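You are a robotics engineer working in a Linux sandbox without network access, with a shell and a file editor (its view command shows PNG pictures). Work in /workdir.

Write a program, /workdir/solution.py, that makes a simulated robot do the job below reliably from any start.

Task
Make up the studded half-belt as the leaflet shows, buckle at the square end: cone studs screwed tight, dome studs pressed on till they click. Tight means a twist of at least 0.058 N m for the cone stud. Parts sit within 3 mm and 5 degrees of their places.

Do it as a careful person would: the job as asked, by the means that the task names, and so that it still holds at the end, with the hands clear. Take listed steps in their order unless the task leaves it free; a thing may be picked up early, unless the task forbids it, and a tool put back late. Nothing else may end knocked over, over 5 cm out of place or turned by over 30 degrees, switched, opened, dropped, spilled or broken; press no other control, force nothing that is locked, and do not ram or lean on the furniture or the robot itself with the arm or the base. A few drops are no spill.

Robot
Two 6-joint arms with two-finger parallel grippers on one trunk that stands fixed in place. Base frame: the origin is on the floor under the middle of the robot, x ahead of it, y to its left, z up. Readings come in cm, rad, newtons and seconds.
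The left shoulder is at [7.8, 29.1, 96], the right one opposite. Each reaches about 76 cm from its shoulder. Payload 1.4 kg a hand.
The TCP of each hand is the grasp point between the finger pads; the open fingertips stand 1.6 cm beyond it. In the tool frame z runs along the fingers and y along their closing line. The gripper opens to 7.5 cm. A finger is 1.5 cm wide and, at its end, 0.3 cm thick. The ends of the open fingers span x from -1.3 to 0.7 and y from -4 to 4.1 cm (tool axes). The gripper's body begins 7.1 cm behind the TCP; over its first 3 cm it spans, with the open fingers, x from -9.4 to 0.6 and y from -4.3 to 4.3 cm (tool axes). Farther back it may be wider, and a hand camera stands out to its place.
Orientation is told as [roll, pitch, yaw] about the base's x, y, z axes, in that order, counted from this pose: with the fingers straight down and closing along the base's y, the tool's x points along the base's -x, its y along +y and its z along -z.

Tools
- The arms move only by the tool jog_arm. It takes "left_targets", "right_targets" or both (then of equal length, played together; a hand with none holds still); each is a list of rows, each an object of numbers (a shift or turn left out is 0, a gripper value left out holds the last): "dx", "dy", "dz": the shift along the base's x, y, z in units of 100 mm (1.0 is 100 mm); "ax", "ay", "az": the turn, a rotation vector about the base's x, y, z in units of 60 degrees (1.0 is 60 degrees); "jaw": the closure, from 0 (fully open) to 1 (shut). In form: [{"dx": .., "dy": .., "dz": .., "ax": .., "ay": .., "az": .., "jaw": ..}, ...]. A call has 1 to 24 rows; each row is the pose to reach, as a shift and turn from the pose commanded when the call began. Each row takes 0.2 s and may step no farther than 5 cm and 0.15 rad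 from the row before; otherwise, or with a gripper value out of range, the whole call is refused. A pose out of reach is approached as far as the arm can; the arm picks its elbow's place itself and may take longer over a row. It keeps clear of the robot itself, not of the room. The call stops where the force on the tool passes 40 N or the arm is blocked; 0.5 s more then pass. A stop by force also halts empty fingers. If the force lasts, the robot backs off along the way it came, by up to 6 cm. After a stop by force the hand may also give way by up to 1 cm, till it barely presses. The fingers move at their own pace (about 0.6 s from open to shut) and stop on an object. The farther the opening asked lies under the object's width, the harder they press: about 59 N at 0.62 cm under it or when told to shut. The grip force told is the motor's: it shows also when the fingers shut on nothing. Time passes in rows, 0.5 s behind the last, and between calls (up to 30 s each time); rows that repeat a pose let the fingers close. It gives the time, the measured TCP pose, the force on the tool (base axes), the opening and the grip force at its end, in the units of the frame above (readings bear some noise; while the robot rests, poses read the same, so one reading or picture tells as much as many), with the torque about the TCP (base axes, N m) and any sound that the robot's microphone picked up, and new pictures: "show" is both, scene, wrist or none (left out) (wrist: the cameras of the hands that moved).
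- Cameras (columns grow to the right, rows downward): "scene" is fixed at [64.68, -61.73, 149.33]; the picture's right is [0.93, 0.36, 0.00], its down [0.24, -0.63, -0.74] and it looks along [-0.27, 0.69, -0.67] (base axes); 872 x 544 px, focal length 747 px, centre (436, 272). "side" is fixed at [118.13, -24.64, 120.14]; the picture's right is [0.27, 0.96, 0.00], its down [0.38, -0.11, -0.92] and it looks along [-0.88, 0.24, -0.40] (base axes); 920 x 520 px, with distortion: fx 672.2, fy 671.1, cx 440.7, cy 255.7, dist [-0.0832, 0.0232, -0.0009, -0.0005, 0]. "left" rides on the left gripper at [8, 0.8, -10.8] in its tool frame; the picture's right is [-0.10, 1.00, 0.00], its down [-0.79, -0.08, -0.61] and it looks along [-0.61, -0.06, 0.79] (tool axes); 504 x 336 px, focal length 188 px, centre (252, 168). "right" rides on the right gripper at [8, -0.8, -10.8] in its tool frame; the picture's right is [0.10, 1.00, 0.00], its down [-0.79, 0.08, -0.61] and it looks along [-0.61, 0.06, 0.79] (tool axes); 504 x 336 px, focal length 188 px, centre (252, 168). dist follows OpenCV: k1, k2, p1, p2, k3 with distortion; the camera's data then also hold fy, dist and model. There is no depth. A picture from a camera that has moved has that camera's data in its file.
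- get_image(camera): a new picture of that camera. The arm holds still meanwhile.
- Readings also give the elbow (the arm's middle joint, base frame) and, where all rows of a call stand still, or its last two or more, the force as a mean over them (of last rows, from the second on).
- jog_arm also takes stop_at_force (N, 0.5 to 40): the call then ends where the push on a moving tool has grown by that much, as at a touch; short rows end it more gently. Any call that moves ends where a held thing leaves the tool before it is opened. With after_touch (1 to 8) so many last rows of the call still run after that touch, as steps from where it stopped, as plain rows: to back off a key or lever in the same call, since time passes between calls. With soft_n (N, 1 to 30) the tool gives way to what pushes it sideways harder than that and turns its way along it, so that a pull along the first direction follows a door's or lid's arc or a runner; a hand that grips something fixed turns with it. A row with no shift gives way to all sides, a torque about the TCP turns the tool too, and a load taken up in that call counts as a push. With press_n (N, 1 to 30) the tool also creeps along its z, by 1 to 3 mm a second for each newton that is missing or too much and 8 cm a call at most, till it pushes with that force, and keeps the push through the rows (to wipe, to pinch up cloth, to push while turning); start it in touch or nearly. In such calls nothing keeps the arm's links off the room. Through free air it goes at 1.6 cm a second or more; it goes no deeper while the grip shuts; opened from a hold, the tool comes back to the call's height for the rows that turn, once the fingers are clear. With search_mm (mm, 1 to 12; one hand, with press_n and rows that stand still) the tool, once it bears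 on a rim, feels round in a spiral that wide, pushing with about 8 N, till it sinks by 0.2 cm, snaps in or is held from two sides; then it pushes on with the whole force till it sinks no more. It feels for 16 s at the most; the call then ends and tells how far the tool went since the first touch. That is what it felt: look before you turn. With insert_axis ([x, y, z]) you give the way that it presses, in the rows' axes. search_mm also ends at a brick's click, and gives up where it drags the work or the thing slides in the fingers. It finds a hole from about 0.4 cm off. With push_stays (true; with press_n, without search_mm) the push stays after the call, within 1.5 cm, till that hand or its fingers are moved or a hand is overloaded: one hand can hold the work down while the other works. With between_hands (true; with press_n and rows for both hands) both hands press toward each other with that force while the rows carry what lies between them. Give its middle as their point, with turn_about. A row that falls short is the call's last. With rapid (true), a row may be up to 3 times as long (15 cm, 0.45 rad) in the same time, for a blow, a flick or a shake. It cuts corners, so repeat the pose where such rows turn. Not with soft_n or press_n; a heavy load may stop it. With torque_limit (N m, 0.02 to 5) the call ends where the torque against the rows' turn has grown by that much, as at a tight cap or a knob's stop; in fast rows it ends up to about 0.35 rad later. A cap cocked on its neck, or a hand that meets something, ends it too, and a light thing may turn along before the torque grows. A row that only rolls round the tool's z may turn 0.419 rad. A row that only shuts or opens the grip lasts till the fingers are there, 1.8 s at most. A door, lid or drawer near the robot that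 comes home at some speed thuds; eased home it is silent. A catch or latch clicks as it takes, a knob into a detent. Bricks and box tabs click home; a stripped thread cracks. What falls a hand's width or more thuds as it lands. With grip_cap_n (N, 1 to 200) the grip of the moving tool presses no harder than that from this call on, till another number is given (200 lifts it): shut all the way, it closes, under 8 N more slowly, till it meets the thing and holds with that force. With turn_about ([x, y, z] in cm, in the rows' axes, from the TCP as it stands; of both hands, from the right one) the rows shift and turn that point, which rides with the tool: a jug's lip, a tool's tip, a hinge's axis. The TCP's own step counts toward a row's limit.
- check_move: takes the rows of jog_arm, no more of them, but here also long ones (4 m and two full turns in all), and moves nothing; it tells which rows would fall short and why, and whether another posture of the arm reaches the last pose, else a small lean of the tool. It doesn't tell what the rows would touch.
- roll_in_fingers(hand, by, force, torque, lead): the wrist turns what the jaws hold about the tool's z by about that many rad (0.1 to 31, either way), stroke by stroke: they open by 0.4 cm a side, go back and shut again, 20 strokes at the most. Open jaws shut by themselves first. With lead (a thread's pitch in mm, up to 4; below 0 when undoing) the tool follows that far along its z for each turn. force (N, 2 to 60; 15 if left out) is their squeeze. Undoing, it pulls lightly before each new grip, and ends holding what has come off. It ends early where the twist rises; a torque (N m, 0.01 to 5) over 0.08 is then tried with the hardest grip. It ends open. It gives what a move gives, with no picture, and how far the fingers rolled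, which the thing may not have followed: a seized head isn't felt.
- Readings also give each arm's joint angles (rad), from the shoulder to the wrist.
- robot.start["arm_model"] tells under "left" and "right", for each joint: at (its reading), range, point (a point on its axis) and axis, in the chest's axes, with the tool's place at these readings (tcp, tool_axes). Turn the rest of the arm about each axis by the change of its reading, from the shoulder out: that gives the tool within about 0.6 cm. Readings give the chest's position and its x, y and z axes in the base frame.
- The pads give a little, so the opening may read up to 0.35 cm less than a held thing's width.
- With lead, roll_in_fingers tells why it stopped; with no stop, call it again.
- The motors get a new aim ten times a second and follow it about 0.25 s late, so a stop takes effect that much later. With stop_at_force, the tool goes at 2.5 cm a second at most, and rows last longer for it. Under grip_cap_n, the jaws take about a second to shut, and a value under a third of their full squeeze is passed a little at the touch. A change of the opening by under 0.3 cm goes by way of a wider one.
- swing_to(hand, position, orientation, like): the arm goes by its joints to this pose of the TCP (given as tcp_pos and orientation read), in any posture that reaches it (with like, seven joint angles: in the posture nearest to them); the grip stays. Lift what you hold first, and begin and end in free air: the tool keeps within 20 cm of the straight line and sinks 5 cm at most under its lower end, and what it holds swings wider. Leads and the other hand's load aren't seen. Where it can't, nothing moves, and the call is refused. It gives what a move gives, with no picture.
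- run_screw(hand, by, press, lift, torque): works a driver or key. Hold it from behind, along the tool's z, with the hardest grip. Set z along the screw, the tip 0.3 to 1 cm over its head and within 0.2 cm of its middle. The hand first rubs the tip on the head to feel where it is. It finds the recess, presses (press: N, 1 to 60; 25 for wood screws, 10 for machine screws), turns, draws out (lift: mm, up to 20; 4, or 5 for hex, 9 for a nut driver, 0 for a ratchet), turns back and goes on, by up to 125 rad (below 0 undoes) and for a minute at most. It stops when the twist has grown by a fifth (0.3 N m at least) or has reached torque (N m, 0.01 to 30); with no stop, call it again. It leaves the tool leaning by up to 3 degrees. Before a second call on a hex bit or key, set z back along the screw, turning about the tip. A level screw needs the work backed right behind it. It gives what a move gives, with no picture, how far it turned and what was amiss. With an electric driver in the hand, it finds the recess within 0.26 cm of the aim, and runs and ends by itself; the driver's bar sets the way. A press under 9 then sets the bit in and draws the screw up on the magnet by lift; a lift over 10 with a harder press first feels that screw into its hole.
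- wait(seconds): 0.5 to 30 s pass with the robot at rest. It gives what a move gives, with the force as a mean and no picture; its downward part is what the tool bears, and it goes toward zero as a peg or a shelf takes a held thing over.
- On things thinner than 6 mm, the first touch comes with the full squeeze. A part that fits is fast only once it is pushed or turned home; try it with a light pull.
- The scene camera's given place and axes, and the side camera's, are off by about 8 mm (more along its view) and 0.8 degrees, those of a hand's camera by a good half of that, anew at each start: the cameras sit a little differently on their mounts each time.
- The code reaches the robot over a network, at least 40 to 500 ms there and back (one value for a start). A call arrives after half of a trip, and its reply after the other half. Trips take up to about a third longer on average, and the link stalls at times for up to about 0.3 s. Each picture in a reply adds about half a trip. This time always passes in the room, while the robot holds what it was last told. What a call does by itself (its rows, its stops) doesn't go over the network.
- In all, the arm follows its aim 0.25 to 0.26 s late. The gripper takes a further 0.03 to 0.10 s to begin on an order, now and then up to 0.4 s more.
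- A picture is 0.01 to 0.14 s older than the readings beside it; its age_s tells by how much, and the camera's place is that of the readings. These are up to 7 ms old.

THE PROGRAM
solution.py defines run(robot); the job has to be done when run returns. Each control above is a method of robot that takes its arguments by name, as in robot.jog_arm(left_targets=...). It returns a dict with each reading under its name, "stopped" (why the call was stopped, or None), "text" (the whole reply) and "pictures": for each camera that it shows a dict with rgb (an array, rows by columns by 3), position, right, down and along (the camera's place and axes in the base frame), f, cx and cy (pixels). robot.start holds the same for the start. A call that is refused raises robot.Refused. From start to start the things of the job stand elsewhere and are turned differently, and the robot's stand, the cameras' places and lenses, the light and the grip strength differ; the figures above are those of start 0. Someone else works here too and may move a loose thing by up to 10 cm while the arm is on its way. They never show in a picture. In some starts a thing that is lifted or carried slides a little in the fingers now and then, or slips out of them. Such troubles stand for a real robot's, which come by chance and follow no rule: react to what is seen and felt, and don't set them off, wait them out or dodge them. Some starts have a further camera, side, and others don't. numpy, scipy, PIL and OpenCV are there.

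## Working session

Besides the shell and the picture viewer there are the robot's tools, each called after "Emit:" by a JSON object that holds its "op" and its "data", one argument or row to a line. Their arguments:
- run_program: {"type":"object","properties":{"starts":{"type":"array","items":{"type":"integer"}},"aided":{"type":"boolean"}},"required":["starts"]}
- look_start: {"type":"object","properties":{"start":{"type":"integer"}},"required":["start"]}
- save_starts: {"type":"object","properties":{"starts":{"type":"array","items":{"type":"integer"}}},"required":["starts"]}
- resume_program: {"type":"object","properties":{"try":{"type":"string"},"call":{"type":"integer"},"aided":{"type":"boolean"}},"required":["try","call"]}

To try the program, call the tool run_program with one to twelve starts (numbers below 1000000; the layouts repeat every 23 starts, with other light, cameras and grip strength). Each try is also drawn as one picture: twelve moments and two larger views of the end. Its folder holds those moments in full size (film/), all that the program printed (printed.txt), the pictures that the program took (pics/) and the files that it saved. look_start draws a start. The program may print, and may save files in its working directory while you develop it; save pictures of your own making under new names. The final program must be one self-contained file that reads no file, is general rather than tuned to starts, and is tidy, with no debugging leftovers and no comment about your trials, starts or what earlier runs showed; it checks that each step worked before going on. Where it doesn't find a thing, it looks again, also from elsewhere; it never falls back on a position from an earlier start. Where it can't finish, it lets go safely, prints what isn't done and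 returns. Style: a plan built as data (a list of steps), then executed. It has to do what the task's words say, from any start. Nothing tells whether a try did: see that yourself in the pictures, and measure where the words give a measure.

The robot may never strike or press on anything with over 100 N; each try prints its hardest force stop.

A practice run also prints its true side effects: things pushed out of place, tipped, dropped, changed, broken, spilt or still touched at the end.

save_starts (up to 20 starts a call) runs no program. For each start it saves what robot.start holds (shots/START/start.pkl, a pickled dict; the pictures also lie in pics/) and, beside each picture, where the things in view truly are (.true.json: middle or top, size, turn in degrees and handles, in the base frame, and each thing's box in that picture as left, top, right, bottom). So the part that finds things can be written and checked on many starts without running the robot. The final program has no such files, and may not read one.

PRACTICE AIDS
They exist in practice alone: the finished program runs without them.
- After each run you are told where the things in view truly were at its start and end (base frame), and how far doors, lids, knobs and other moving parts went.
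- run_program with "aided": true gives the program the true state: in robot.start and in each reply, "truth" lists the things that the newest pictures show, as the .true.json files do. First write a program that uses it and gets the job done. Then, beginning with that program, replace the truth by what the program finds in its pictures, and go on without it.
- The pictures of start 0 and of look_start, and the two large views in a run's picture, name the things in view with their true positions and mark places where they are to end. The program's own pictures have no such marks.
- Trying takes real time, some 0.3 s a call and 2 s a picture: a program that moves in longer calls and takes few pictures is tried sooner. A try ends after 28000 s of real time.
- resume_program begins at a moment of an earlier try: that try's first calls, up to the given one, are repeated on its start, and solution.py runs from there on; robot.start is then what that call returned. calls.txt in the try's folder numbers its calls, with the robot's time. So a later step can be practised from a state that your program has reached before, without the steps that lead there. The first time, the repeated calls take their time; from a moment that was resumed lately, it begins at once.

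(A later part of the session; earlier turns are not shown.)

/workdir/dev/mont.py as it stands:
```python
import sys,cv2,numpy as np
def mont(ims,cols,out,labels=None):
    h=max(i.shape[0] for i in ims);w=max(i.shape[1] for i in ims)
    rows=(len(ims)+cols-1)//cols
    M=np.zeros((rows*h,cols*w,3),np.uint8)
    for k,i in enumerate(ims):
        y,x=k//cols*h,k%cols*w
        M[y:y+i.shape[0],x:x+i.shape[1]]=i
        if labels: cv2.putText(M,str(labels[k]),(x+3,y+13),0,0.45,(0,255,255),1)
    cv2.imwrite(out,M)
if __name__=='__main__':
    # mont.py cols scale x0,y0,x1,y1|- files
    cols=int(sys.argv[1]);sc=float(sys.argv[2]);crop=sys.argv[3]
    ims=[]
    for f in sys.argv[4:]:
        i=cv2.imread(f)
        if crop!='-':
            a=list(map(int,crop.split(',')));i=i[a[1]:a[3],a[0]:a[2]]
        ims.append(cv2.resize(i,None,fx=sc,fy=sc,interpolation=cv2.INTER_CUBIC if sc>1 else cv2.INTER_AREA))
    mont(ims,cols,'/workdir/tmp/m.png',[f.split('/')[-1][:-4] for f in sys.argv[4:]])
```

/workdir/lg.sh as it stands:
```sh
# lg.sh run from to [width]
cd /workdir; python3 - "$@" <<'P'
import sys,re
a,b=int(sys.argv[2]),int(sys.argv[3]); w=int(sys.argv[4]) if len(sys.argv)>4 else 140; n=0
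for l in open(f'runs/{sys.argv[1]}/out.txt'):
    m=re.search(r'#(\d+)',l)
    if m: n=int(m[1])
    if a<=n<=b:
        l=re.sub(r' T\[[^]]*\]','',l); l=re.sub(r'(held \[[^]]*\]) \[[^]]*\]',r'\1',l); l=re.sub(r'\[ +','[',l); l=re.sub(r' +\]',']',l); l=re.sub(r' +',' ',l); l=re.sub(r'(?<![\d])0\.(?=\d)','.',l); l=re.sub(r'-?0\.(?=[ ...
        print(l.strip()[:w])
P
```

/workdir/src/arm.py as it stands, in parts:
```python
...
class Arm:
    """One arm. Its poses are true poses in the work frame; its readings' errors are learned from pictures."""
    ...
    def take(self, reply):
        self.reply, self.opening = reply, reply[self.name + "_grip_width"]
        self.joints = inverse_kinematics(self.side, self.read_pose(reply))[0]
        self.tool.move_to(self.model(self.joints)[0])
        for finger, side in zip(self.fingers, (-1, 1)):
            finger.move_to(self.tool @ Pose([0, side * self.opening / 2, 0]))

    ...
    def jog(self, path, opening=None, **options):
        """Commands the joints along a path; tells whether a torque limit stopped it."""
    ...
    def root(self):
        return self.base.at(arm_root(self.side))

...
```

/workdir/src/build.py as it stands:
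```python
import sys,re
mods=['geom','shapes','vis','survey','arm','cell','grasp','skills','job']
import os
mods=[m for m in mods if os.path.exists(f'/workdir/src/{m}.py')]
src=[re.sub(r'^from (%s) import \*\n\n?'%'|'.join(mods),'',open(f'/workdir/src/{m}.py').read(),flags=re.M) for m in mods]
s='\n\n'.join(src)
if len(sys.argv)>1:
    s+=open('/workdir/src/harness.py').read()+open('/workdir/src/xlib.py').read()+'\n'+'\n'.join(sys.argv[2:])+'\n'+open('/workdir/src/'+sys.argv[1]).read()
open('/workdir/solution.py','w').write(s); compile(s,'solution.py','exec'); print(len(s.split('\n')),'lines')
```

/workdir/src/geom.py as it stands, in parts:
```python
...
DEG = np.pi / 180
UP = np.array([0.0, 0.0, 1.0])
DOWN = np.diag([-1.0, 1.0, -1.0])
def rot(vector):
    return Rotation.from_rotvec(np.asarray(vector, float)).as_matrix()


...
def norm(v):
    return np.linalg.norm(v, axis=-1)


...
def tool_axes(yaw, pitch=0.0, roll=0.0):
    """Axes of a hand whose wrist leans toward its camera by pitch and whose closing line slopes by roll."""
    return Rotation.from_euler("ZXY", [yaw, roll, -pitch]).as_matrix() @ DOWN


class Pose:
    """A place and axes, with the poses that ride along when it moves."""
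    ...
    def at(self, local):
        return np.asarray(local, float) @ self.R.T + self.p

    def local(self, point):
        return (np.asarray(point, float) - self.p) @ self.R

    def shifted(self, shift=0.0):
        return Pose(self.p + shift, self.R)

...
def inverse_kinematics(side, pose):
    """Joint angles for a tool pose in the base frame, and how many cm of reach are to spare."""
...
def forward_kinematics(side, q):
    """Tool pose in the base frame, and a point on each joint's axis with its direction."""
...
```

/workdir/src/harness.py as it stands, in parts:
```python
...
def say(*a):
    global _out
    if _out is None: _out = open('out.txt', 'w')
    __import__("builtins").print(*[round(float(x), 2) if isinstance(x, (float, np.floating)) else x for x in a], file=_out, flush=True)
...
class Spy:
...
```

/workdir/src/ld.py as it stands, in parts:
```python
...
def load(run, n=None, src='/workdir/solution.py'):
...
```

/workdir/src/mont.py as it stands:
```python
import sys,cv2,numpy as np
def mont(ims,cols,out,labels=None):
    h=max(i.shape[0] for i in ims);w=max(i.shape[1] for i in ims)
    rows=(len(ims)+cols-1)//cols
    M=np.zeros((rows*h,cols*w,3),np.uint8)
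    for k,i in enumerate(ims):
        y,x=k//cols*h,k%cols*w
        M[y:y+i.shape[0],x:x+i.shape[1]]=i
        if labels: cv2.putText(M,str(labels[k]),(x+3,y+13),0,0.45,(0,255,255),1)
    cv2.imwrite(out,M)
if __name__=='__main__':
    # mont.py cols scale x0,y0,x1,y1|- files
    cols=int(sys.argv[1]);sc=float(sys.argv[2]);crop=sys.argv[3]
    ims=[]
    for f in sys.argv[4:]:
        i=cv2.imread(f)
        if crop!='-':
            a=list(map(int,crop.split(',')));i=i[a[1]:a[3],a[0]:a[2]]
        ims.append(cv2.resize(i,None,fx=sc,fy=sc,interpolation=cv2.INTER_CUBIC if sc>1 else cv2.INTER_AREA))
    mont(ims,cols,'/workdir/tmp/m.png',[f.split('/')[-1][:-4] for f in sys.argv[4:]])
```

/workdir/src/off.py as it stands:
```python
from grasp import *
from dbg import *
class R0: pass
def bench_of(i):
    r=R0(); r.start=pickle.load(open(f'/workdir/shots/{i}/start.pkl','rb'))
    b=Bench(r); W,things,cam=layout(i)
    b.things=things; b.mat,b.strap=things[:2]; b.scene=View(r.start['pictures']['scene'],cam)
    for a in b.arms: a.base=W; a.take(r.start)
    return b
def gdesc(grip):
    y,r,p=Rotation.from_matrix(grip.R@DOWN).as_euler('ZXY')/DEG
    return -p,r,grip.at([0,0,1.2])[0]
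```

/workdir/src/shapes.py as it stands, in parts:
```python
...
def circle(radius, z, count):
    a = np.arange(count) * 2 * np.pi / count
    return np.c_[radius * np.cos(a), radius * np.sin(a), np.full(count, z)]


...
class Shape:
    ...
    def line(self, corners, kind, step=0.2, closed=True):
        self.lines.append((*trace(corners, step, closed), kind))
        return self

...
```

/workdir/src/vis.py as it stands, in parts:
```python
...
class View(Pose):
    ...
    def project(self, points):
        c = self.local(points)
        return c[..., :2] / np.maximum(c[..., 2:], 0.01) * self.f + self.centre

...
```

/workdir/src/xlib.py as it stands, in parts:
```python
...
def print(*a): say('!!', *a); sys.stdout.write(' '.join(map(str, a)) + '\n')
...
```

```bash
cd /workdir; export OPENBLAS_NUM_THREADS=1; cat > src/fr.py <<'E'
import sys,pickle; sys.path.insert(0,'/workdir/src')
from geom import *
np.set_printoptions(precision=1,suppress=True,linewidth=200)
def rp(r,name): return Pose(r[name+'_tcp_pos'],Rotation.from_euler('xyz',r[name+'_orientation']).as_matrix()@DOWN)
def series(run,name):
    log,_=pickle.load(open(f'/workdir/runs/{run}/log.pkl','rb')); side=1 if name=='left' else -1
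    st=pickle.load(open(f"/workdir/shots/{run.split('start')[1]}/start.pkl",'rb'))
    cmd=rp(st,name); q=inverse_kinematics(side,cmd)[0]; qc=q; out=[]
    for n,f,kw,r in log:
        if f!='jog_arm' or name+'_targets' not in kw: continue
        w=kw[name+'_targets'][-1]; cmd=Pose(cmd.p+10*np.array([w['dx'],w['dy'],w['dz']]),rot(60*DEG*np.array([w['ax'],w['ay'],w['az']]))@cmd.R)
        if r['stopped']: cmd=rp(r,name)
        q2=inverse_kinematics(side,rp(r,name))[0]; qc2=inverse_kinematics(side,cmd)[0]
        p,pts,ax=forward_kinematics(side,q2); F=np.array(r[name+'_wrist_force']); tau=np.cross(ax,(p.p-pts)/100)@F+ax@np.array(r[name+'_torque'])
        out.append(dict(n=n,rows=len(kw[name+'_targets']),dc=qc2-qc,dq=q2-q,lag=qc2-q2,tau=tau,q=q2,F=F,p=p.p)); q,qc=q2,qc2
    return out
E
cat > tmp/a.py <<'E'
import sys; sys.path.insert(0,'/workdir/src')
from fr import *
for run,name,a,b in (('020_start18','right',539,546),('020_start18','left',272,294)):
  for s in series(run,name):
    if a<=s['n']<=b: print(s['n'],s['rows'],'dc',s['dc'][:5]*1000,'dq',s['dq'][:5]*1000,'lag',s['lag'][:5]*1000,'tau',s['tau'][:4],'z %.2f'%s['p'][2])
import cv2
ims=[]
for run,name in (('020_start18','left'),('020_start18','right'),('019_start0','left')):
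    S=[s for s in series(run,name) if s['rows']<3]
    for j in range(6):
        im=np.full((240,240,3),255,np.uint8); cv2.line(im,(120,0),(120,240),(200,200,200)); cv2.line(im,(0,120),(240,120),(200,200,200)); cv2.rectangle(im,(0,0),(239,239),0)
        for s in S: cv2.circle(im,(int(120+s['dq'][j]*4000),int(120-s['lag'][j]*4000)),1,(200,0,0),-1)
        ims.append(im)
from mont import mont; mont(ims,6,'tmp/m.png')
E
python tmp/a.py | tr -s ' '
```

```text
539 17 dc [ 29.7 639.9 -1373.1 725.7 13.5] dq [ 25.9 635.7 -1373. 733.4 6.6] lag [ -9.5 8.3 -1.5 -23.8 -17.4] tau [-0.4 0.1 1.8 1.9] z 80.48
540 1 dc [ 3.8 12.2 28.9 -41.3 4. ] dq [ 2.1 13.7 22.1 -35.7 1.2] lag [ -7.7 6.9 5.3 -29.4 -14.5] tau [ 0.3 -0.5 -0.5 -0.3] z 79.27
541 1 dc [ 2. 0.4 8.2 -8.7 3. ] dq [ 0.9 0.3 20.6 -25.9 1.8] lag [ -6.7 7. -7.1 -12.2 -13.3] tau [ 0.2 -0.7 -2.1 -1.9] z 78.80
542 1 dc [ 1.2 -1. -7.8 12.2 1.7] dq [ 0. 1.6 -8.9 16.3 1.7] lag [ -5.6 4.3 -5.9 -16.3 -13.4] tau [-0. 1.8 2.9 2.2] z 78.85
543 1 dc [ 1.3 0. -6.4 3.2 0.5] dq [ 1.8 1.9 -17.1 18.3 3.6] lag [ -6.1 2.4 4.8 -31.4 -16.5] tau [0.2 2.5 2.9 1.9] z 79.15
544 1 dc [ -0.2 -0.9 7.2 -11.6 -2.1] dq [ 2.3 -2.8 16.6 -16.7 8. ] lag [ -8.5 4.4 -4.6 -26.3 -26.6] tau [ 0. 0.1 -0.9 -1. ] z 78.91
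545 1 dc [-6. 0.4 -5.7 1.8 -7.7] dq [ -5.4 2.3 -12. 5.6 -6.3] lag [ -9.1 2.4 1.6 -30.1 -28. ] tau [-0.9 1.9 2.7 2. ] z 79.13
272 6 dc [ 90.2 -61.7 124.6 -68.7 33. ] dq [ 92.6 -49.8 115.9 -52.6 29.8] lag [ -0.2 -1.2 -13.4 4.2 -3. ] tau [-0.2 -0.7 -2.2 -2. ] z 80.16
273 1 dc [ -2.8 0.9 14.1 -31.1 7.1] dq [ -3.2 -0.3 7.1 -29.4 5.4] lag [ 0.1 0.1 -6.4 2.4 -1.3] tau [ 0.2 -0.8 -1.4 -1.1] z 80.26
274 1 dc [ -0.1 -4.2 20.4 -16.5 3.6] dq [ -0.6 1.4 18.7 -11.9 0.4] lag [ 0.7 -5.5 -4.6 -2.1 2. ] tau [0.4 0.9 0.4 0. ] z 79.64
275 1 dc [ 0.5 -2.9 -1.4 -1.4 3.4] dq [ 0.4 -5.6 2.7 -6.4 2.5] lag [ 0.8 -2.8 -8.7 2.8 2.9] tau [-0.1 -0.6 -2.2 -2. ] z 79.95
277 1 dc [ 5.8 0.6 -2.4 3.1 1.9] dq [ 4. 1.5 -2.8 -3.2 4.7] lag [ 2.6 -3.7 -8.3 9.1 0.1] tau [-0.4 -0.5 -2. -1.7] z 80.00
278 1 dc [ 3.1 -1.7 3.5 3.2 -1.3] dq [ 2.5 -2.8 -6.7 8.5 -0.5] lag [ 3.2 -2.6 1.9 3.8 -0.7] tau [-0.5 0.9 1.6 1.3] z 80.31
279 1 dc [ 0.9 0.3 10.3 -5.5 -1.3] dq [ -0.1 -1.2 20.8 -11.2 -2.8] lag [ 4.1 -1.1 -8.6 9.5 0.8] tau [-0.1 1. 1.6 1.1] z 79.76
280 1 dc [ 0.8 3.7 -14.5 10.1 -0. ] dq [ 1.2 -0.7 -14. 7.6 -1. ] lag [ 3.8 3.2 -9.1 12. 1.8] tau [-0. 0.7 1.7 1.4] z 80.22
281 1 dc [-0.3 2.4 3.3 -1.5 0.3] dq [ 0.3 -1.2 14.8 -4.5 1.1] lag [ 3.1 6.8 -20.5 15.1 1. ] tau [-0.1 -0.1 -1. -1. ] z 79.81
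282 1 dc [ -0.6 6. -16.6 8.2 -0.3] dq [ -0.3 3. -17.8 5.8 -1.1] lag [ 2.8 9.8 -19.3 17.6 1.8] tau [-0.5 0.7 1.5 1.3] z 80.21
283 1 dc [-0.6 1.3 6.6 -3.1 0.2] dq [ 0.9 3.4 -0.9 0.9 4.2] lag [ 1.4 7.8 -11.8 13.6 -2.2] tau [-0.5 -0.7 -0.5 -0.2] z 80.03
284 1 dc [-5.2 -0.3 6.1 -2.6 -1.8] dq [-4. -1.8 14.4 -6.5 0.3] lag [ 0.2 9.2 -20.1 17.5 -4.3] tau [ 0.5 -0.2 -0.2 -0.2] z 79.69
285 1 dc [ -0.4 2.7 -12. 7.7 -1.9] dq [ -1.1 7.2 -16.1 6. -1.2] lag [ 0.8 4.8 -16. 19.2 -5. ] tau [0.2 1.5 2.7 2.1] z 79.77
286 1 dc [-0.3 -4. 5.9 -0.6 -1.3] dq [0.3 0.4 2.9 3.8 0.5] lag [ 0.2 0.3 -12.9 14.8 -6.9] tau [ 0.1 0. -0.7 -0.8] z 79.60
288 1 dc [-2.1 -0.3 -7.7 6.7 -1.7] dq [ -1.4 1.7 -14.7 10.1 -1.4] lag [-0.5 -1.7 -5.9 11.5 -7.1] tau [-0.2 0.7 1.5 1.2] z 79.91
289 1 dc [-1.1 -2.8 8. -4.2 -1. ] dq [-1.6 -4.6 17.3 -7.4 -0.2] lag [ 0. 0.1 -15.2 14.7 -7.9] tau [ 0.5 -0.4 -1.9 -1.8] z 79.65
290 1 dc [ 0.3 1.9 -12.4 6.9 -0.8] dq [-1.4 -0.9 -6.8 1.7 -7.3] lag [ 1.8 3. -20.8 19.9 -1.4] tau [0.1 1.3 1.4 0.8] z 79.93
292 1 dc [ 5.7 6.2 -2.9 -1.5 3.6] dq [ 4.5 5.7 -14.8 3.8 2. ] lag [ 3.1 3.4 -8.9 14.6 0.2] tau [0.1 0.5 1.2 1. ] z 80.08
294 4 dc [ -0.4 -13.4 -16.9 30.3 -0.2] dq [ 0.1 -9.9 -6.9 22.1 -1. ] lag [ 2.6 0. -18.9 22.7 1. ] tau [ 0.1 0.3 -1.3 -1.5] z 80.67
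```

View /workdir/tmp/m.png

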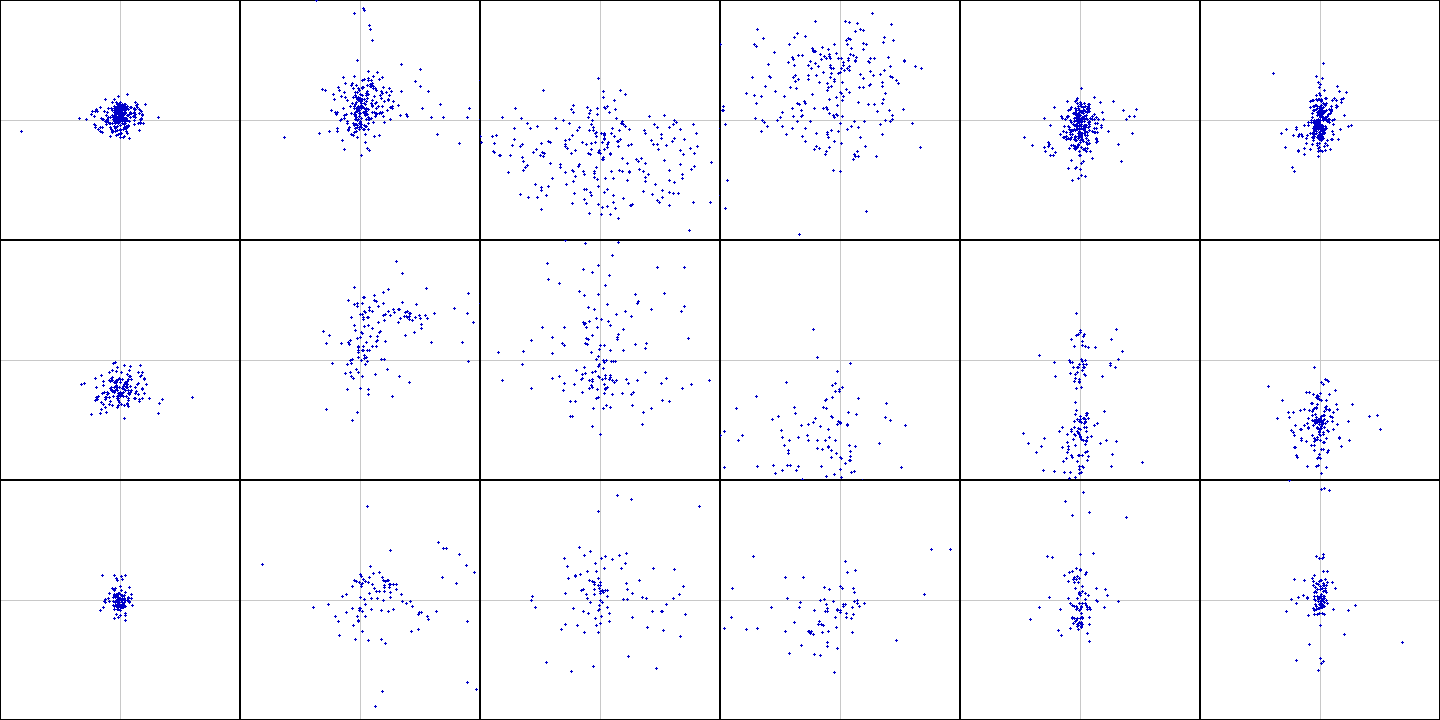

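```bash
cd /workdir; export OPENBLAS_NUM_THREADS=1; cat > tmp/a.py <<'E'
import sys; sys.path.insert(0,'/workdir/src')
from fr import *
import cv2
np.set_printoptions(precision=2)
ims=[]
for run,name in (('020_start18','left'),('020_start18','right'),('019_start18','left'),('019_start0','left')):
    A=series(run,name)
    S=[(a,s) for a,s in zip(A,A[1:]) if s['rows']==1 and a['rows']==1 and abs(s['F'][2])<4 and np.abs(s['dc']).max()<0.04]
    print(run,name,len(S),'q3',np.percentile([s['q'][2] for a,s in S],[10,50,90]))
    for j in range(6):
        X=np.array([[s['dc'][j],np.tanh(s['dc'][j]/.002)*.001,a['dc'][j],np.tanh(a['dc'][j]/.002)*.001] for a,s in S]); y=np.array([s['dq'][j] for a,s in S])
        c=np.linalg.lstsq(X,y,rcond=None)[0]; print(' j',j,c,'res %.1f'%(1000*np.std(y-X@c)),'raw %.1f'%(1000*np.std(y-X[:,0])))
        im=np.full((240,240,3),255,np.uint8); cv2.line(im,(120,0),(120,240),(200,200,200)); cv2.line(im,(0,120),(240,120),(200,200,200)); cv2.rectangle(im,(0,0),(239,239),0); cv2.line(im,(0,240),(240,0),(0,200,0))
        for a,s in S: cv2.circle(im,(int(120+s['dc'][j]*5000),int(120-s['dq'][j]*5000)),1,(200,0,0) if a['dq'][j]>0 else (0,0,220),-1)
        ims.append(im)
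from mont import mont; mont(ims,6,'tmp/m.png')
E
python tmp/a.py | tr -s ' '
```

```text
020_start18 left 220 q3 [0.88 0.93 1.58]
 j 0 [ 0.85 0.2 -0.1 0.68] res 1.2 raw 1.2
 j 1 [ 1.05 -1.34 -0.01 0.62] res 2.5 raw 2.7
 j 2 [ 1.17 -0.61 -0.08 2.3 ] res 6.7 raw 7.0
 j 3 [ 1.2 -1.77 -0.09 2.07] res 5.7 raw 5.9
 j 4 [ 1.83 -2.75 -0.35 1.49] res 2.1 raw 2.2
 j 5 [ 0.63 -0.44 0.38 -0.43] res 1.7 raw 1.8
020_start18 right 124 q3 [0.87 1.36 1.8 ]
 j 0 [ 0.87 0.18 -0.12 1.21] res 1.4 raw 1.5
 j 1 [ 0.99 -1.98 0.06 0.81] res 2.5 raw 2.7
 j 2 [ 1.27 -1.72 0.06 0.71] res 5.8 raw 6.0
 j 3 [ 0.93 -0.12 0.01 1.63] res 6.1 raw 6.2
 j 4 [ 1.29 -2. -0.21 1.94] res 2.8 raw 2.9
 j 5 [ 2.33 -4.21 0.2 -0.04] res 2.0 raw 2.2
019_start18 left 72 q3 [0.87 0.88 1.57]
 j 0 [ 1.16 0.14 0.4 -0.78] res 1.0 raw 1.0
 j 1 [ 0.78 -1.34 0.28 0.06] res 3.6 raw 4.2
 j 2 [ 0.06 -0.74 -0.34 6.64] res 11.1 raw 11.5
 j 3 [ 1.32 -1.21 -0.09 2.49] res 5.8 raw 6.3
 j 4 [ 0.3 0.82 -0.4 0.94] res 1.7 raw 1.8
 j 5 [ 1.57 -2.71 0.33 -0.82] res 1.4 raw 1.6
019_start0 left 88 q3 [0.89 1.38 2.05]
 j 0 [0.59 1.12 0.12 0.06] res 0.9 raw 1.0
 j 1 [ 0.88 -0.83 0.11 0.81] res 2.8 raw 3.0
 j 2 [ 1.37 -1.62 0.05 1.28] res 5.8 raw 6.3
 j 3 [ 1.07 -3.46 -0.03 2.46] res 5.0 raw 5.4
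 j 4 [ 2.46 -4.78 -0.29 1.82] res 1.8 raw 1.9
 j 5 [ 1.5 -2.27 -0.51 2.02] res 1.7 raw 1.8
```

View /workdir/tmp/m.png

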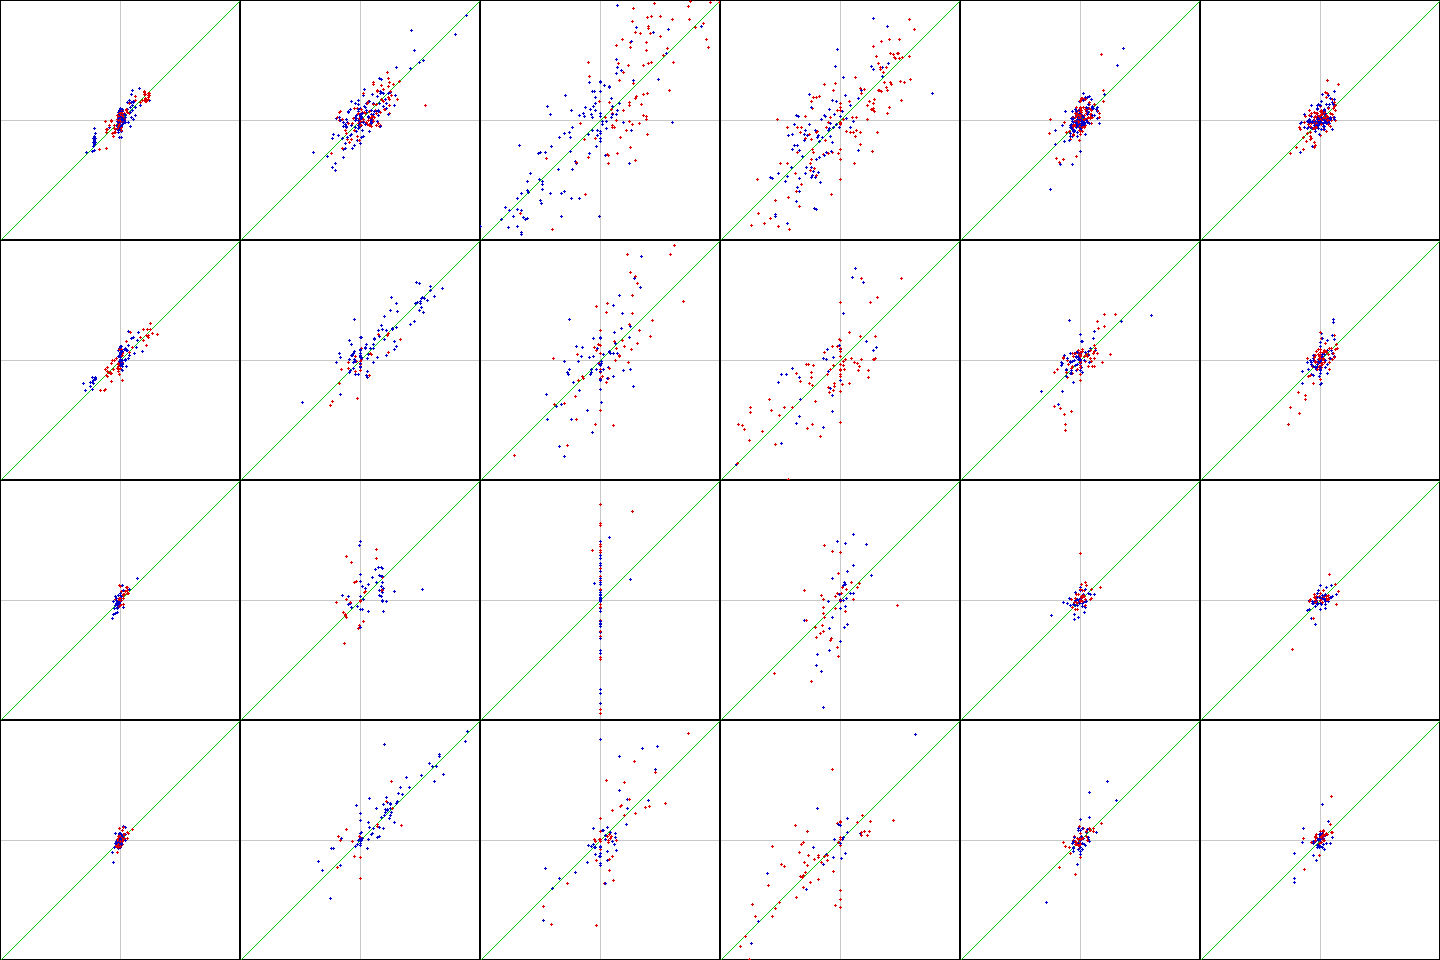

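```bash
cd /workdir/src; cat > x4.py <<'E'
def run(robot):
    spy = Spy(robot); a = Arm(spy, 'left')
    q = inverse_kinematics(1, Pose([57, -3, 88], tool_axes(-0.7, 34 * DEG)))[0]; say(q)
    a.jog([q]); rnd = np.random.default_rng(0)
    def z(): return forward_kinematics(1, a.joints)[0].p
    for mode in ('one', 'ramp', 'hold'):
        say(mode)
        for d in (0.2, -0.2, 0.1, -0.1, -0.1, 0, 0, 0.05, 0.05, -0.2):
            p0, q0 = z(), a.joints; c = forward_kinematics(1, a.command)[0]
            sh = {'one': [1], 'ramp': [.15, .5, .85, 1], 'hold': [1, 1, 1, 1]}[mode]
            a.jog([inverse_kinematics(1, c.shifted(d * s * UP))[0] for s in sh]); o = [z() - p0]; qq = [a.joints - q0]; f = [a.reply['left_wrist_force'][0]]
            for _ in range(2): a.take(spy.wait(seconds=0.5)); o.append(z() - p0); qq.append(a.joints - q0); f.append(a.reply['left_wrist_force'][0])
            say(d, *o, np.round(np.array(qq)[:, 2] * 1000), f)
E
python build.py x4.py
```

```text
1630 lines
```

Emit:
{"op": "run_program", "data": {
  "starts": [18],
  "aided": true
}}

```text
start 18: the program ran to its end; ended at 134 s after 91 calls; force stops 0; side effects: none; picture: runs/021_start18/film.png
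truly, at the start (base frame, cm): buckle tab middle [35.4, -0.2, 75.5], turned -71.0 degrees; ring tab middle [60.6, -24.1, 75.5], turned 135.0 degrees; filler strip middle [76.0, -6.9, 75.5], turned -48.0 degrees; face strap middle [57.6, 9.8, 75.4], turned -50.0 degrees; rosette washer middle [48.8, -9.3, 75.3], turned -40.0 degrees; rosette washer middle [53.1, -12.9, 75.3], turned -40.0 degrees; cone stud middle [37.9, -10.9, 75.0], turned -75.0 degrees; cone stud middle [41.1, -15.4, 75.0], turned -105.0 degrees; cone stud middle [44.6, -19.7, 75.0], turned 95.0 degrees; cone stud middle [55.0, -32.0, 75.0], turned -131.0 degrees; dome stud middle [42.2, -9.8, 74.6], turned -85.0 degrees; dome stud middle [46.2, -16.3, 74.6], turned -54.0 degrees; dome stud middle [50.4, -18.0, 74.6], turned -15.0 degrees; strap rest middle [35.4, -0.4, 74.6], turned -71.0 degrees; brown box lid flap middle [25.3, 23.5, 74.1], turned to 0.0 degrees (shut 90.0, open 0.0); brown box right lid wing middle [12.3, 21.9, 74.1], turned to 0.0 degrees (shut 90.0, open 0.0)
truly, at the end (base frame, cm): buckle tab middle [35.4, -0.2, 75.5], turned -71.0 degrees; ring tab middle [60.6, -24.1, 75.5], turned 135.0 degrees; filler strip middle [76.0, -6.9, 75.5], turned -48.0 degrees; face strap middle [57.6, 9.8, 75.4], turned -50.0 degrees; rosette washer middle [48.8, -9.3, 75.3], turned -40.0 degrees; rosette washer middle [53.1, -12.9, 75.3], turned -40.0 degrees; cone stud middle [37.9, -10.9, 75.0], turned -75.0 degrees; cone stud middle [41.1, -15.4, 75.0], turned -105.0 degrees; cone stud middle [44.6, -19.7, 75.0], turned 95.0 degrees; cone stud middle [55.0, -32.0, 75.0], turned -131.0 degrees; dome stud middle [42.2, -9.8, 74.6], turned -85.0 degrees; dome stud middle [46.2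, -16.3, 74.6], turned -54.0 degrees; dome stud middle [50.4, -18.0, 74.6], turned -15.0 degrees; backing strap middle [56.2, -4.6, 75.6], turned -45.0 degrees; strap rest middle [57.6, 9.8, 74.6], turned -50.0 degrees; washer rest middle [50.9, -11.1, 74.6], turned -40.0 degrees
truly, parts that move: brown box lid flap turns from 90 (shut) to 0 (open) degrees: 0 at the start, 0 to 0 on the way, 0 at the end; brown box right lid wing turns from 90 (shut) to 0 (open) degrees: 0 at the start, 0 to 0 on the way, 0 at the end
```

```bash
cd /workdir; sh lg.sh 021_start18 0 999
```

```text
[.56 1.15 .52 .88 1.49 -.12]
one
.2 [-.09 .08 -.04] [-.08 .08 -.03] [-.08 .08 -.03] [-26. -29. -29.] [-6.8, -7.3, -6.5]
-.2 [-.31 .15 -.73] [-.32 .15 -.73] [-.32 .15 -.72] [21. 23. 21.] [6.4, 7.1, 6.5]
.1 [.26 -.16 .61] [.27 -.16 .62] [.27 -.16 .62] [-7. -11. -11.] [-7.5, -6.2, -6.2]
-.1 [-.13 .11 -.36] [-.13 .12 -.37] [-.13 .12 -.37] [-1. 1. 1.] [4.4, 4.2, 2.1]
-.1 [-.02 .03 -.08] [-.02 .03 -.09] [-.02 .03 -.09] [2. 2. 2.] [3.5, 3.3, 2.5]
0 [-.01 0 0] [-.01 0 0] [-.01 0 0] [2. 2. 2.] [2.7, 2.2, 2.0]
0 [0 0 -.01] [0 0 -.01] [0 .01 -.01] [1. 1. 2.] [.8, 1.2, 1.4]
.05 [-.07 .04 -.2] [-.08 .04 -.2] [-.08 .04 -.19] [4. 6. 5.] [6.7, 6.8, 6.1]
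.05 [0 .01 0] [0 .01 .01] [0 .01 .02] [1. 1. 0] [5.4, 5.1, 5.0]
-.2 [-.03 0 -.09] [-.03 .01 -.15] [-.03 .01 -.14] [14. 13. 12.] [9.2, 6.8, 6.0]
ramp
.2 [.21 -.2 .63] [.22 -.2 .63] [.22 -.2 .63] [-10 1. 1.] [-7.2, -6.4, -5.4]
-.2 [-.18 .13 -.61] [-.19 .13 -.61] [-.19 .13 -.6] [-2. 1. 0] [6.5, 6.0, 5.7]
.1 [.1 -.11 .27] [.11 -.11 .28] [.11 -.11 .3] [3. 0 -2.] [-2.9, -3.6, -2.6]
-.1 [-.03 .04 -.07] [-.02 .04 -.06] [-.02 .03 -.05] [3. 0 -2.] [-4.8, -3.7, -4.0]
-.1 [-.13 .08 -.36] [.03 0 -.07] [.04 0 -.06] [20 5. 2.] [8.9, -4.6, -4.3]
0 [0 0 0] [.01 -.01 .01] [.01 -.01 .01] [0 -3. -3.] [-4.2, -3.7, -3.5]
0 [0 0 0] [0 0 0] [0 0 0] [6. 6. 6.] [-3.3, -2.5, -2.0]
.05 [.01 .03 .03] [.01 .05 .05] [.01 .04 .06] [0 8. 6.] [-5.0, -4.5, -3.9]
.05 [-.07 .02 -.13] [-.07 .02 -.13] [-.08 .03 -.13] [-6. -6. -2.] [5.2, 5.6, 4.5]
-.2 [.05 -.14 .1] [.05 -.14 .09] [.05 -.14 .08] [-11. -12. -11.] [-1.6, -1.2, -1.2]
hold
.2 [.13 -.03 .28] [.14 -.04 .28] [.14 -.04 .28] [-7. -11. -11.] [-5.8, -4.6, -5.2]
-.2 [-.18 .09 -.52] [-.17 .09 -.51] [-.17 .09 -.5] [19. 16. 15.] [-4.6, -3.8, -2.7]
.1 [.16 -.12 .44] [.16 -.12 .44] [.16 -.12 .44] [1. -6. -6.] [-7.1, -6.0, -6.1]
-.1 [-.33 .2 -.71] [-.33 .2 -.7] [-.33 .2 -.7] [14. 13. 13.] [8.2, 6.2, 6.8]
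-.1 [.05 -.01 -.02] [.05 -.01 -.02] [.05 -.01 -.01] [3. 2. 13.] [6.0, 5.4, 5.1]
0 [0 0 0] [0 0 .01] [0 0 .01] [0 -1. -1.] [4.5, 5.5, 3.2]
0 [0 0 .01] [0 0 .02] [0 0 .02] [-1. -1. -1.] [4.6, 3.1, 4.3]
.05 [0 0 .01] [0 0 .02] [0 0 .02] [1. 0 0] [3.4, 2.6, 2.8]
.05 [.01 0 .01] [.01 0 .02] [.01 0 .02] [-3. -3. -3.] [2.3, 2.4, 1.7]
-.2 [.1 -.07 -.01] [.11 -.07 0] [.11 -.08 .01] [1. -1. -3.] [-3.6, -2.7, -3.6]
```

```bash
cd /workdir/src; cat > x4.py <<'E'
def run(robot):
    spy = Spy(robot); a = Arm(spy, 'left'); D = []
    rnd = np.random.default_rng(0)
    for q3 in (0.88, 1.4):
        q = np.array([0.3, 1.41 - q3 / 2, q3, 0, 1.5, 0]); q[3] = np.pi - 0.6 - q[1] - q[2]
        a.jog([q])
        for j in (1, 2, 3):
            for d in (4, 4, 4, 4, -4, -4, -4, -4, 1, 1, 1, 1, -8, 8, -8, 4):
                a.jog([a.command + np.eye(6)[j] * d / 1000]); D.append((q3, j, d, a.command, {k: v for k, v in a.reply.items() if k.startswith('left')}))
    pickle.dump(D, open('d.pkl', 'wb')); say('ok')
E
python build.py x4.py
```

```text
1627 lines
```

Emit:
{"op": "run_program", "data": {
  "starts": [18],
  "aided": true
}}

```text
start 18: the program ran to its end; ended at 114 s after 98 calls; force stops 0; side effects: none; picture: runs/022_start18/film.png
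truly, at the start (base frame, cm): buckle tab middle [35.4, -0.2, 75.5], turned -71.0 degrees; ring tab middle [60.6, -24.1, 75.5], turned 135.0 degrees; filler strip middle [76.0, -6.9, 75.5], turned -48.0 degrees; face strap middle [57.6, 9.8, 75.4], turned -50.0 degrees; rosette washer middle [48.8, -9.3, 75.3], turned -40.0 degrees; rosette washer middle [53.1, -12.9, 75.3], turned -40.0 degrees; cone stud middle [37.9, -10.9, 75.0], turned -75.0 degrees; cone stud middle [41.1, -15.4, 75.0], turned -105.0 degrees; cone stud middle [44.6, -19.7, 75.0], turned 95.0 degrees; cone stud middle [55.0, -32.0, 75.0], turned -131.0 degrees; dome stud middle [42.2, -9.8, 74.6], turned -85.0 degrees; dome stud middle [46.2, -16.3, 74.6], turned -54.0 degrees; dome stud middle [50.4, -18.0, 74.6], turned -15.0 degrees; strap rest middle [35.4, -0.4, 74.6], turned -71.0 degrees; brown box lid flap middle [25.3, 23.5, 74.1], turned to 0.0 degrees (shut 90.0, open 0.0); brown box right lid wing middle [12.3, 21.9, 74.1], turned to 0.0 degrees (shut 90.0, open 0.0)
truly, at the end (base frame, cm): buckle tab middle [35.4, -0.2, 75.5], turned -71.0 degrees; ring tab middle [60.6, -24.1, 75.5], turned 135.0 degrees; filler strip middle [76.0, -6.9, 75.5], turned -48.0 degrees; face strap middle [57.6, 9.8, 75.4], turned -50.0 degrees; rosette washer middle [48.8, -9.3, 75.3], turned -40.0 degrees; rosette washer middle [53.1, -12.9, 75.3], turned -40.0 degrees; cone stud middle [37.9, -10.9, 75.0], turned -75.0 degrees; cone stud middle [41.1, -15.4, 75.0], turned -105.0 degrees; cone stud middle [44.6, -19.7, 75.0], turned 95.0 degrees; cone stud middle [55.0, -32.0, 75.0], turned -131.0 degrees; dome stud middle [42.2, -9.8, 74.6], turned -85.0 degrees; dome stud middle [46.2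, -16.3, 74.6], turned -54.0 degrees; dome stud middle [50.4, -18.0, 74.6], turned -15.0 degrees; strap rest middle [57.6, 9.8, 74.6], turned -50.0 degrees; belt leaflet middle [69.3, 23.3, 87.3], turned -51.0 degrees; backing strap middle [56.2, -4.6, 75.6], turned -45.0 degrees
truly, parts that move: brown box lid flap turns from 90 (shut) to 0 (open) degrees: 0 at the start, 0 to 0 on the way, 0 at the end; brown box right lid wing turns from 90 (shut) to 0 (open) degrees: 0 at the start, 0 to 0 on the way, 0 at the end
```

```bash
cd /workdir; cat > tmp/a.py <<'E'
import sys; sys.path.insert(0,'/workdir/src')
from fr import *
import cv2
D=pickle.load(open('runs/022_start18/d.pkl','rb'))
im=np.full((800,1500,3),255,np.uint8)
C=np.array([d[3] for d in D]); Q=np.array([np.delete(d[4]['left_joint angles'],2) for d in D]); F=np.array([d[4]['left_wrist_force'] for d in D])
for h in (0,48):
  s=slice(h,h+48); x=np.arange(h,h+48)*15+20
  for k,j in enumerate((1,2,3)):
    for Y,c in ((C,(0,160,0)),(Q,(200,0,0))):
        y=100+200*k-(Y[s,j]-Y[s,j].mean())*5000; P=np.c_[x,y].astype(np.int32); cv2.polylines(im,[P],False,c); [cv2.circle(im,tuple(p),2,c,-1) for p in P.tolist()]
  for j,c in ((0,(0,0,220)),(2,(0,0,0))): cv2.polylines(im,[np.c_[x,700-F[s,j]*10].astype(np.int32)],False,c)
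cv2.imwrite('tmp/m.png',im); print((Q-C).mean(0)*1000)
E
python tmp/a.py
```

```text
[ 0.2 -1.4  5.6 -3.8  2.2 -0.1]
```

View /workdir/tmp/m.png

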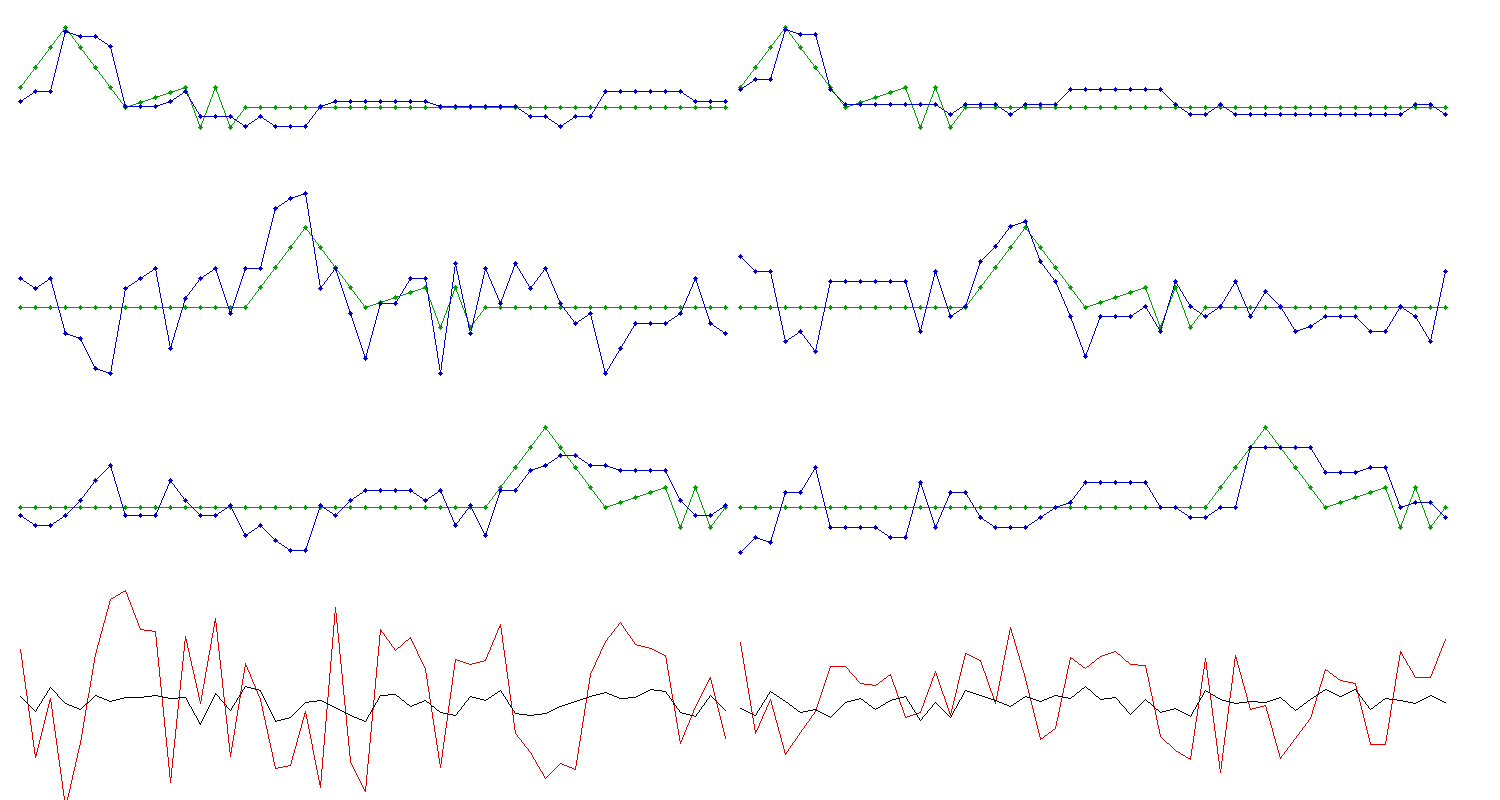

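```bash
cd /workdir/src; cat > x4.py <<'E'
def run(robot):
    spy = Spy(robot); a = Arm(spy, 'left')
    rnd = np.random.default_rng(0)
    for q3 in (0.8,):
        q = np.array([0.0, 1.41 - q3 / 2, q3, 0, 1.5, 0]); q[3] = np.pi - 0.6 - q[1] - q[2]; q[0] = 0.4
        a.jog([q]); P = forward_kinematics(1, q)[0]; A = rot(-0.4 * UP)
        ik = lambda d: inverse_kinematics(1, P.shifted(A @ d))[0]
        pos = lambda: (forward_kinematics(1, a.joints)[0].p - P.p) @ A
        for mode, hs, cont in (('plain', [0], [[-.25], [-.5]]), ('quick', [1, 1, .5, 0], [[-.5]]), ('slow', [1, .8, .6, .4, .2, 0], [[-.15, -.3], [-.45, -.6]]), ('slower', [.6, .6, .5, .4, .3, .2, .1, 0], [[-.1, -.2, -.3], [-.4, -.5, -.6]])):
            E = []
            for i in range(9):
                d = rnd.normal(0, 0.15, 3); a.jog([ik(d + h * UP) for h in hs]); e = [pos() - d]
                for c in cont: a.jog([ik(d + h * UP) for h in c]); e.append(pos() - d - c[-1] * UP - e[0])
                E.append(np.concatenate(e))
            say(mode, np.mean(E, 0), np.std(E, 0))
E
python build.py x4.py
```

```text
1632 lines
```

Emit:
{"op": "run_program", "data": {
  "starts": [18],
  "aided": true
}}

```text
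start 18: the program ran to its end; ended at 154 s after 100 calls; force stops 0; side effects: none; picture: runs/023_start18/film.png
truly, at the start (base frame, cm): buckle tab middle [35.4, -0.2, 75.5], turned -71.0 degrees; ring tab middle [60.6, -24.1, 75.5], turned 135.0 degrees; filler strip middle [76.0, -6.9, 75.5], turned -48.0 degrees; face strap middle [57.6, 9.8, 75.4], turned -50.0 degrees; rosette washer middle [48.8, -9.3, 75.3], turned -40.0 degrees; rosette washer middle [53.1, -12.9, 75.3], turned -40.0 degrees; cone stud middle [37.9, -10.9, 75.0], turned -75.0 degrees; cone stud middle [41.1, -15.4, 75.0], turned -105.0 degrees; cone stud middle [44.6, -19.7, 75.0], turned 95.0 degrees; cone stud middle [55.0, -32.0, 75.0], turned -131.0 degrees; dome stud middle [42.2, -9.8, 74.6], turned -85.0 degrees; dome stud middle [46.2, -16.3, 74.6], turned -54.0 degrees; dome stud middle [50.4, -18.0, 74.6], turned -15.0 degrees; strap rest middle [35.4, -0.4, 74.6], turned -71.0 degrees; brown box lid flap middle [25.3, 23.5, 74.1], turned to 0.0 degrees (shut 90.0, open 0.0); brown box right lid wing middle [12.3, 21.9, 74.1], turned to 0.0 degrees (shut 90.0, open 0.0)
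truly, at the end (base frame, cm): buckle tab middle [35.4, -0.2, 75.5], turned -71.0 degrees; ring tab middle [60.6, -24.1, 75.5], turned 135.0 degrees; filler strip middle [76.0, -6.9, 75.5], turned -48.0 degrees; face strap middle [57.6, 9.8, 75.4], turned -50.0 degrees; rosette washer middle [48.8, -9.3, 75.3], turned -40.0 degrees; rosette washer middle [53.1, -12.9, 75.3], turned -40.0 degrees; cone stud middle [37.9, -10.9, 75.0], turned -75.0 degrees; cone stud middle [41.1, -15.4, 75.0], turned -105.0 degrees; cone stud middle [44.6, -19.7, 75.0], turned 95.0 degrees; cone stud middle [55.0, -32.0, 75.0], turned -131.0 degrees; dome stud middle [42.2, -9.8, 74.6], turned -85.0 degrees; dome stud middle [46.2, -16.3, 74.6], turned -54.0 degrees; dome stud middle [50.4, -18.0, 74.6], turned -15.0 degrees; strap rest middle [57.6, 9.8, 74.6], turned -50.0 degrees; backing strap middle [56.2, -4.6, 75.6], turned -45.0 degrees; belt leaflet middle [69.3, 23.3, 87.3], turned -51.0 degrees
truly, parts that move: brown box lid flap turns from 90 (shut) to 0 (open) degrees: 0 at the start, 0 to 0 on the way, 0 at the end; brown box right lid wing turns from 90 (shut) to 0 (open) degrees: 0 at the start, 0 to 0 on the way, 0 at the end
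```

```bash
cd /workdir; cat runs/023_start18/out.txt
```

```text
plain [-0.01  0.05  0.02 -0.06  0.01 -0.02 -0.12  0.   -0.05] [0.13 0.07 0.21 0.08 0.04 0.08 0.1  0.06 0.16]
quick [-0.17 -0.   -0.24  0.   -0.01  0.02] [0.06 0.04 0.13 0.08 0.05 0.17]
slow [-0.15  0.   -0.19 -0.02  0.   -0.03 -0.02 -0.01 -0.01] [0.04 0.04 0.06 0.06 0.06 0.11 0.07 0.05 0.11]
slower [-0.2  -0.   -0.14  0.04  0.    0.07  0.02 -0.01  0.  ] [0.05 0.03 0.13 0.05 0.04 0.08 0.05 0.03 0.15]
```

```bash
cd /workdir/src; export OPENBLAS_NUM_THREADS=1; cat > ../tmp/c.py <<'E'
import sys; sys.path.insert(0,'/workdir/src')
from off import *
np.set_printoptions(precision=0)
for i in range(23):
    b=bench_of(i); a=b.arms[1]; o=[]
    area=b.scene.project(np.array([[-38,-22,0],[26,-22,0],[26,22,0],[-38,22,0]])).astype(np.float32)
    for az in (0.45,0.9,1.2,1.5):
        q=inverse_kinematics(-1,Pose([26,-40,99],tool_axes(-.45)))[0]; q[0]=-az
        pose,pts,_=forward_kinematics(-1,q); P=np.vstack([np.linspace(pts[k],pts[k+1],5) for k in range(4)]+[np.linspace(pts[5],pose.p,5)])
        P=a.base.at(P); uv=b.scene.project(P); d=b.scene.local(P)[:,2]
        o.append(min(-cv2.pointPolygonTest(area,tuple(map(float,u)),True)*z/b.scene.f for u,z in zip(uv,d)))
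    print(i,a.base.local(b.scene.p),np.array(o),'mat',np.array([norm(x.root[:2]) for x in b.arms]),q*100 if i==0 else '')
E
python ../tmp/c.py
```

```text
0 [ 66. -63. 151.] [17. 29. 31. 31.] mat [48. 59.] [-150.   -2.  180.  136.  157.   -1.]
1 [ 80. -60. 151.] [23. 32. 32. 32.] mat [62. 56.] 
2 [ 68. -75. 136.] [15. 25. 27. 27.] mat [57. 55.] 
3 [ 13. -65. 135.] [-7. -4.  0.  8.] mat [57. 53.] 
4 [ 64. -67. 133.] [16. 27. 29. 29.] mat [48. 59.] 
5 [ 48. -69. 142.] [10. 17. 24. 29.] mat [57. 53.] 
6 [ 68. -77. 134.] [16. 26. 29. 29.] mat [53. 59.] 
7 [ 81. -41. 162.] [32. 38. 38. 38.] mat [53. 59.] 
8 [ 42. -69. 141.] [-0. 10. 18. 18.] mat [47. 54.] 
9 [ 78. -54. 148.] [24. 33. 33. 33.] mat [57. 55.] 
10 [ 49. -66. 152.] [ 5. 17. 21. 22.] mat [47. 54.] 
11 [ 78. -58. 144.] [26. 36. 36. 36.] mat [53. 59.] 
12 [ 63. -52. 153.] [14. 23. 30. 30.] mat [57. 53.] 
13 [ 76. -78. 134.] [17. 27. 28. 28.] mat [57. 55.] 
14 [ 51. -79. 134.] [ 5. 15. 21. 21.] mat [57. 55.] 
15 [ 75. -52. 148.] [26. 36. 36. 36.] mat [53. 59.] 
16 [ 24. -83. 133.] [-3.  1.  9. 17.] mat [56. 46.] 
17 [ 88. -73. 130.] [23. 33. 33. 33.] mat [61. 56.] 
18 [ 62. -63. 158.] [14. 26. 28. 28.] mat [62. 56.] 
19 [ 45. -56. 160.] [12. 22. 25. 25.] mat [53. 59.] 
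20 [ 63. -60. 159.] [16. 28. 28. 28.] mat [57. 55.] 
21 [ 81. -59. 154.] [26. 36. 36. 36.] mat [58. 60.] 
22 [ 81. -44. 154.] [34. 42. 42. 42.] mat [50. 64.] 
```

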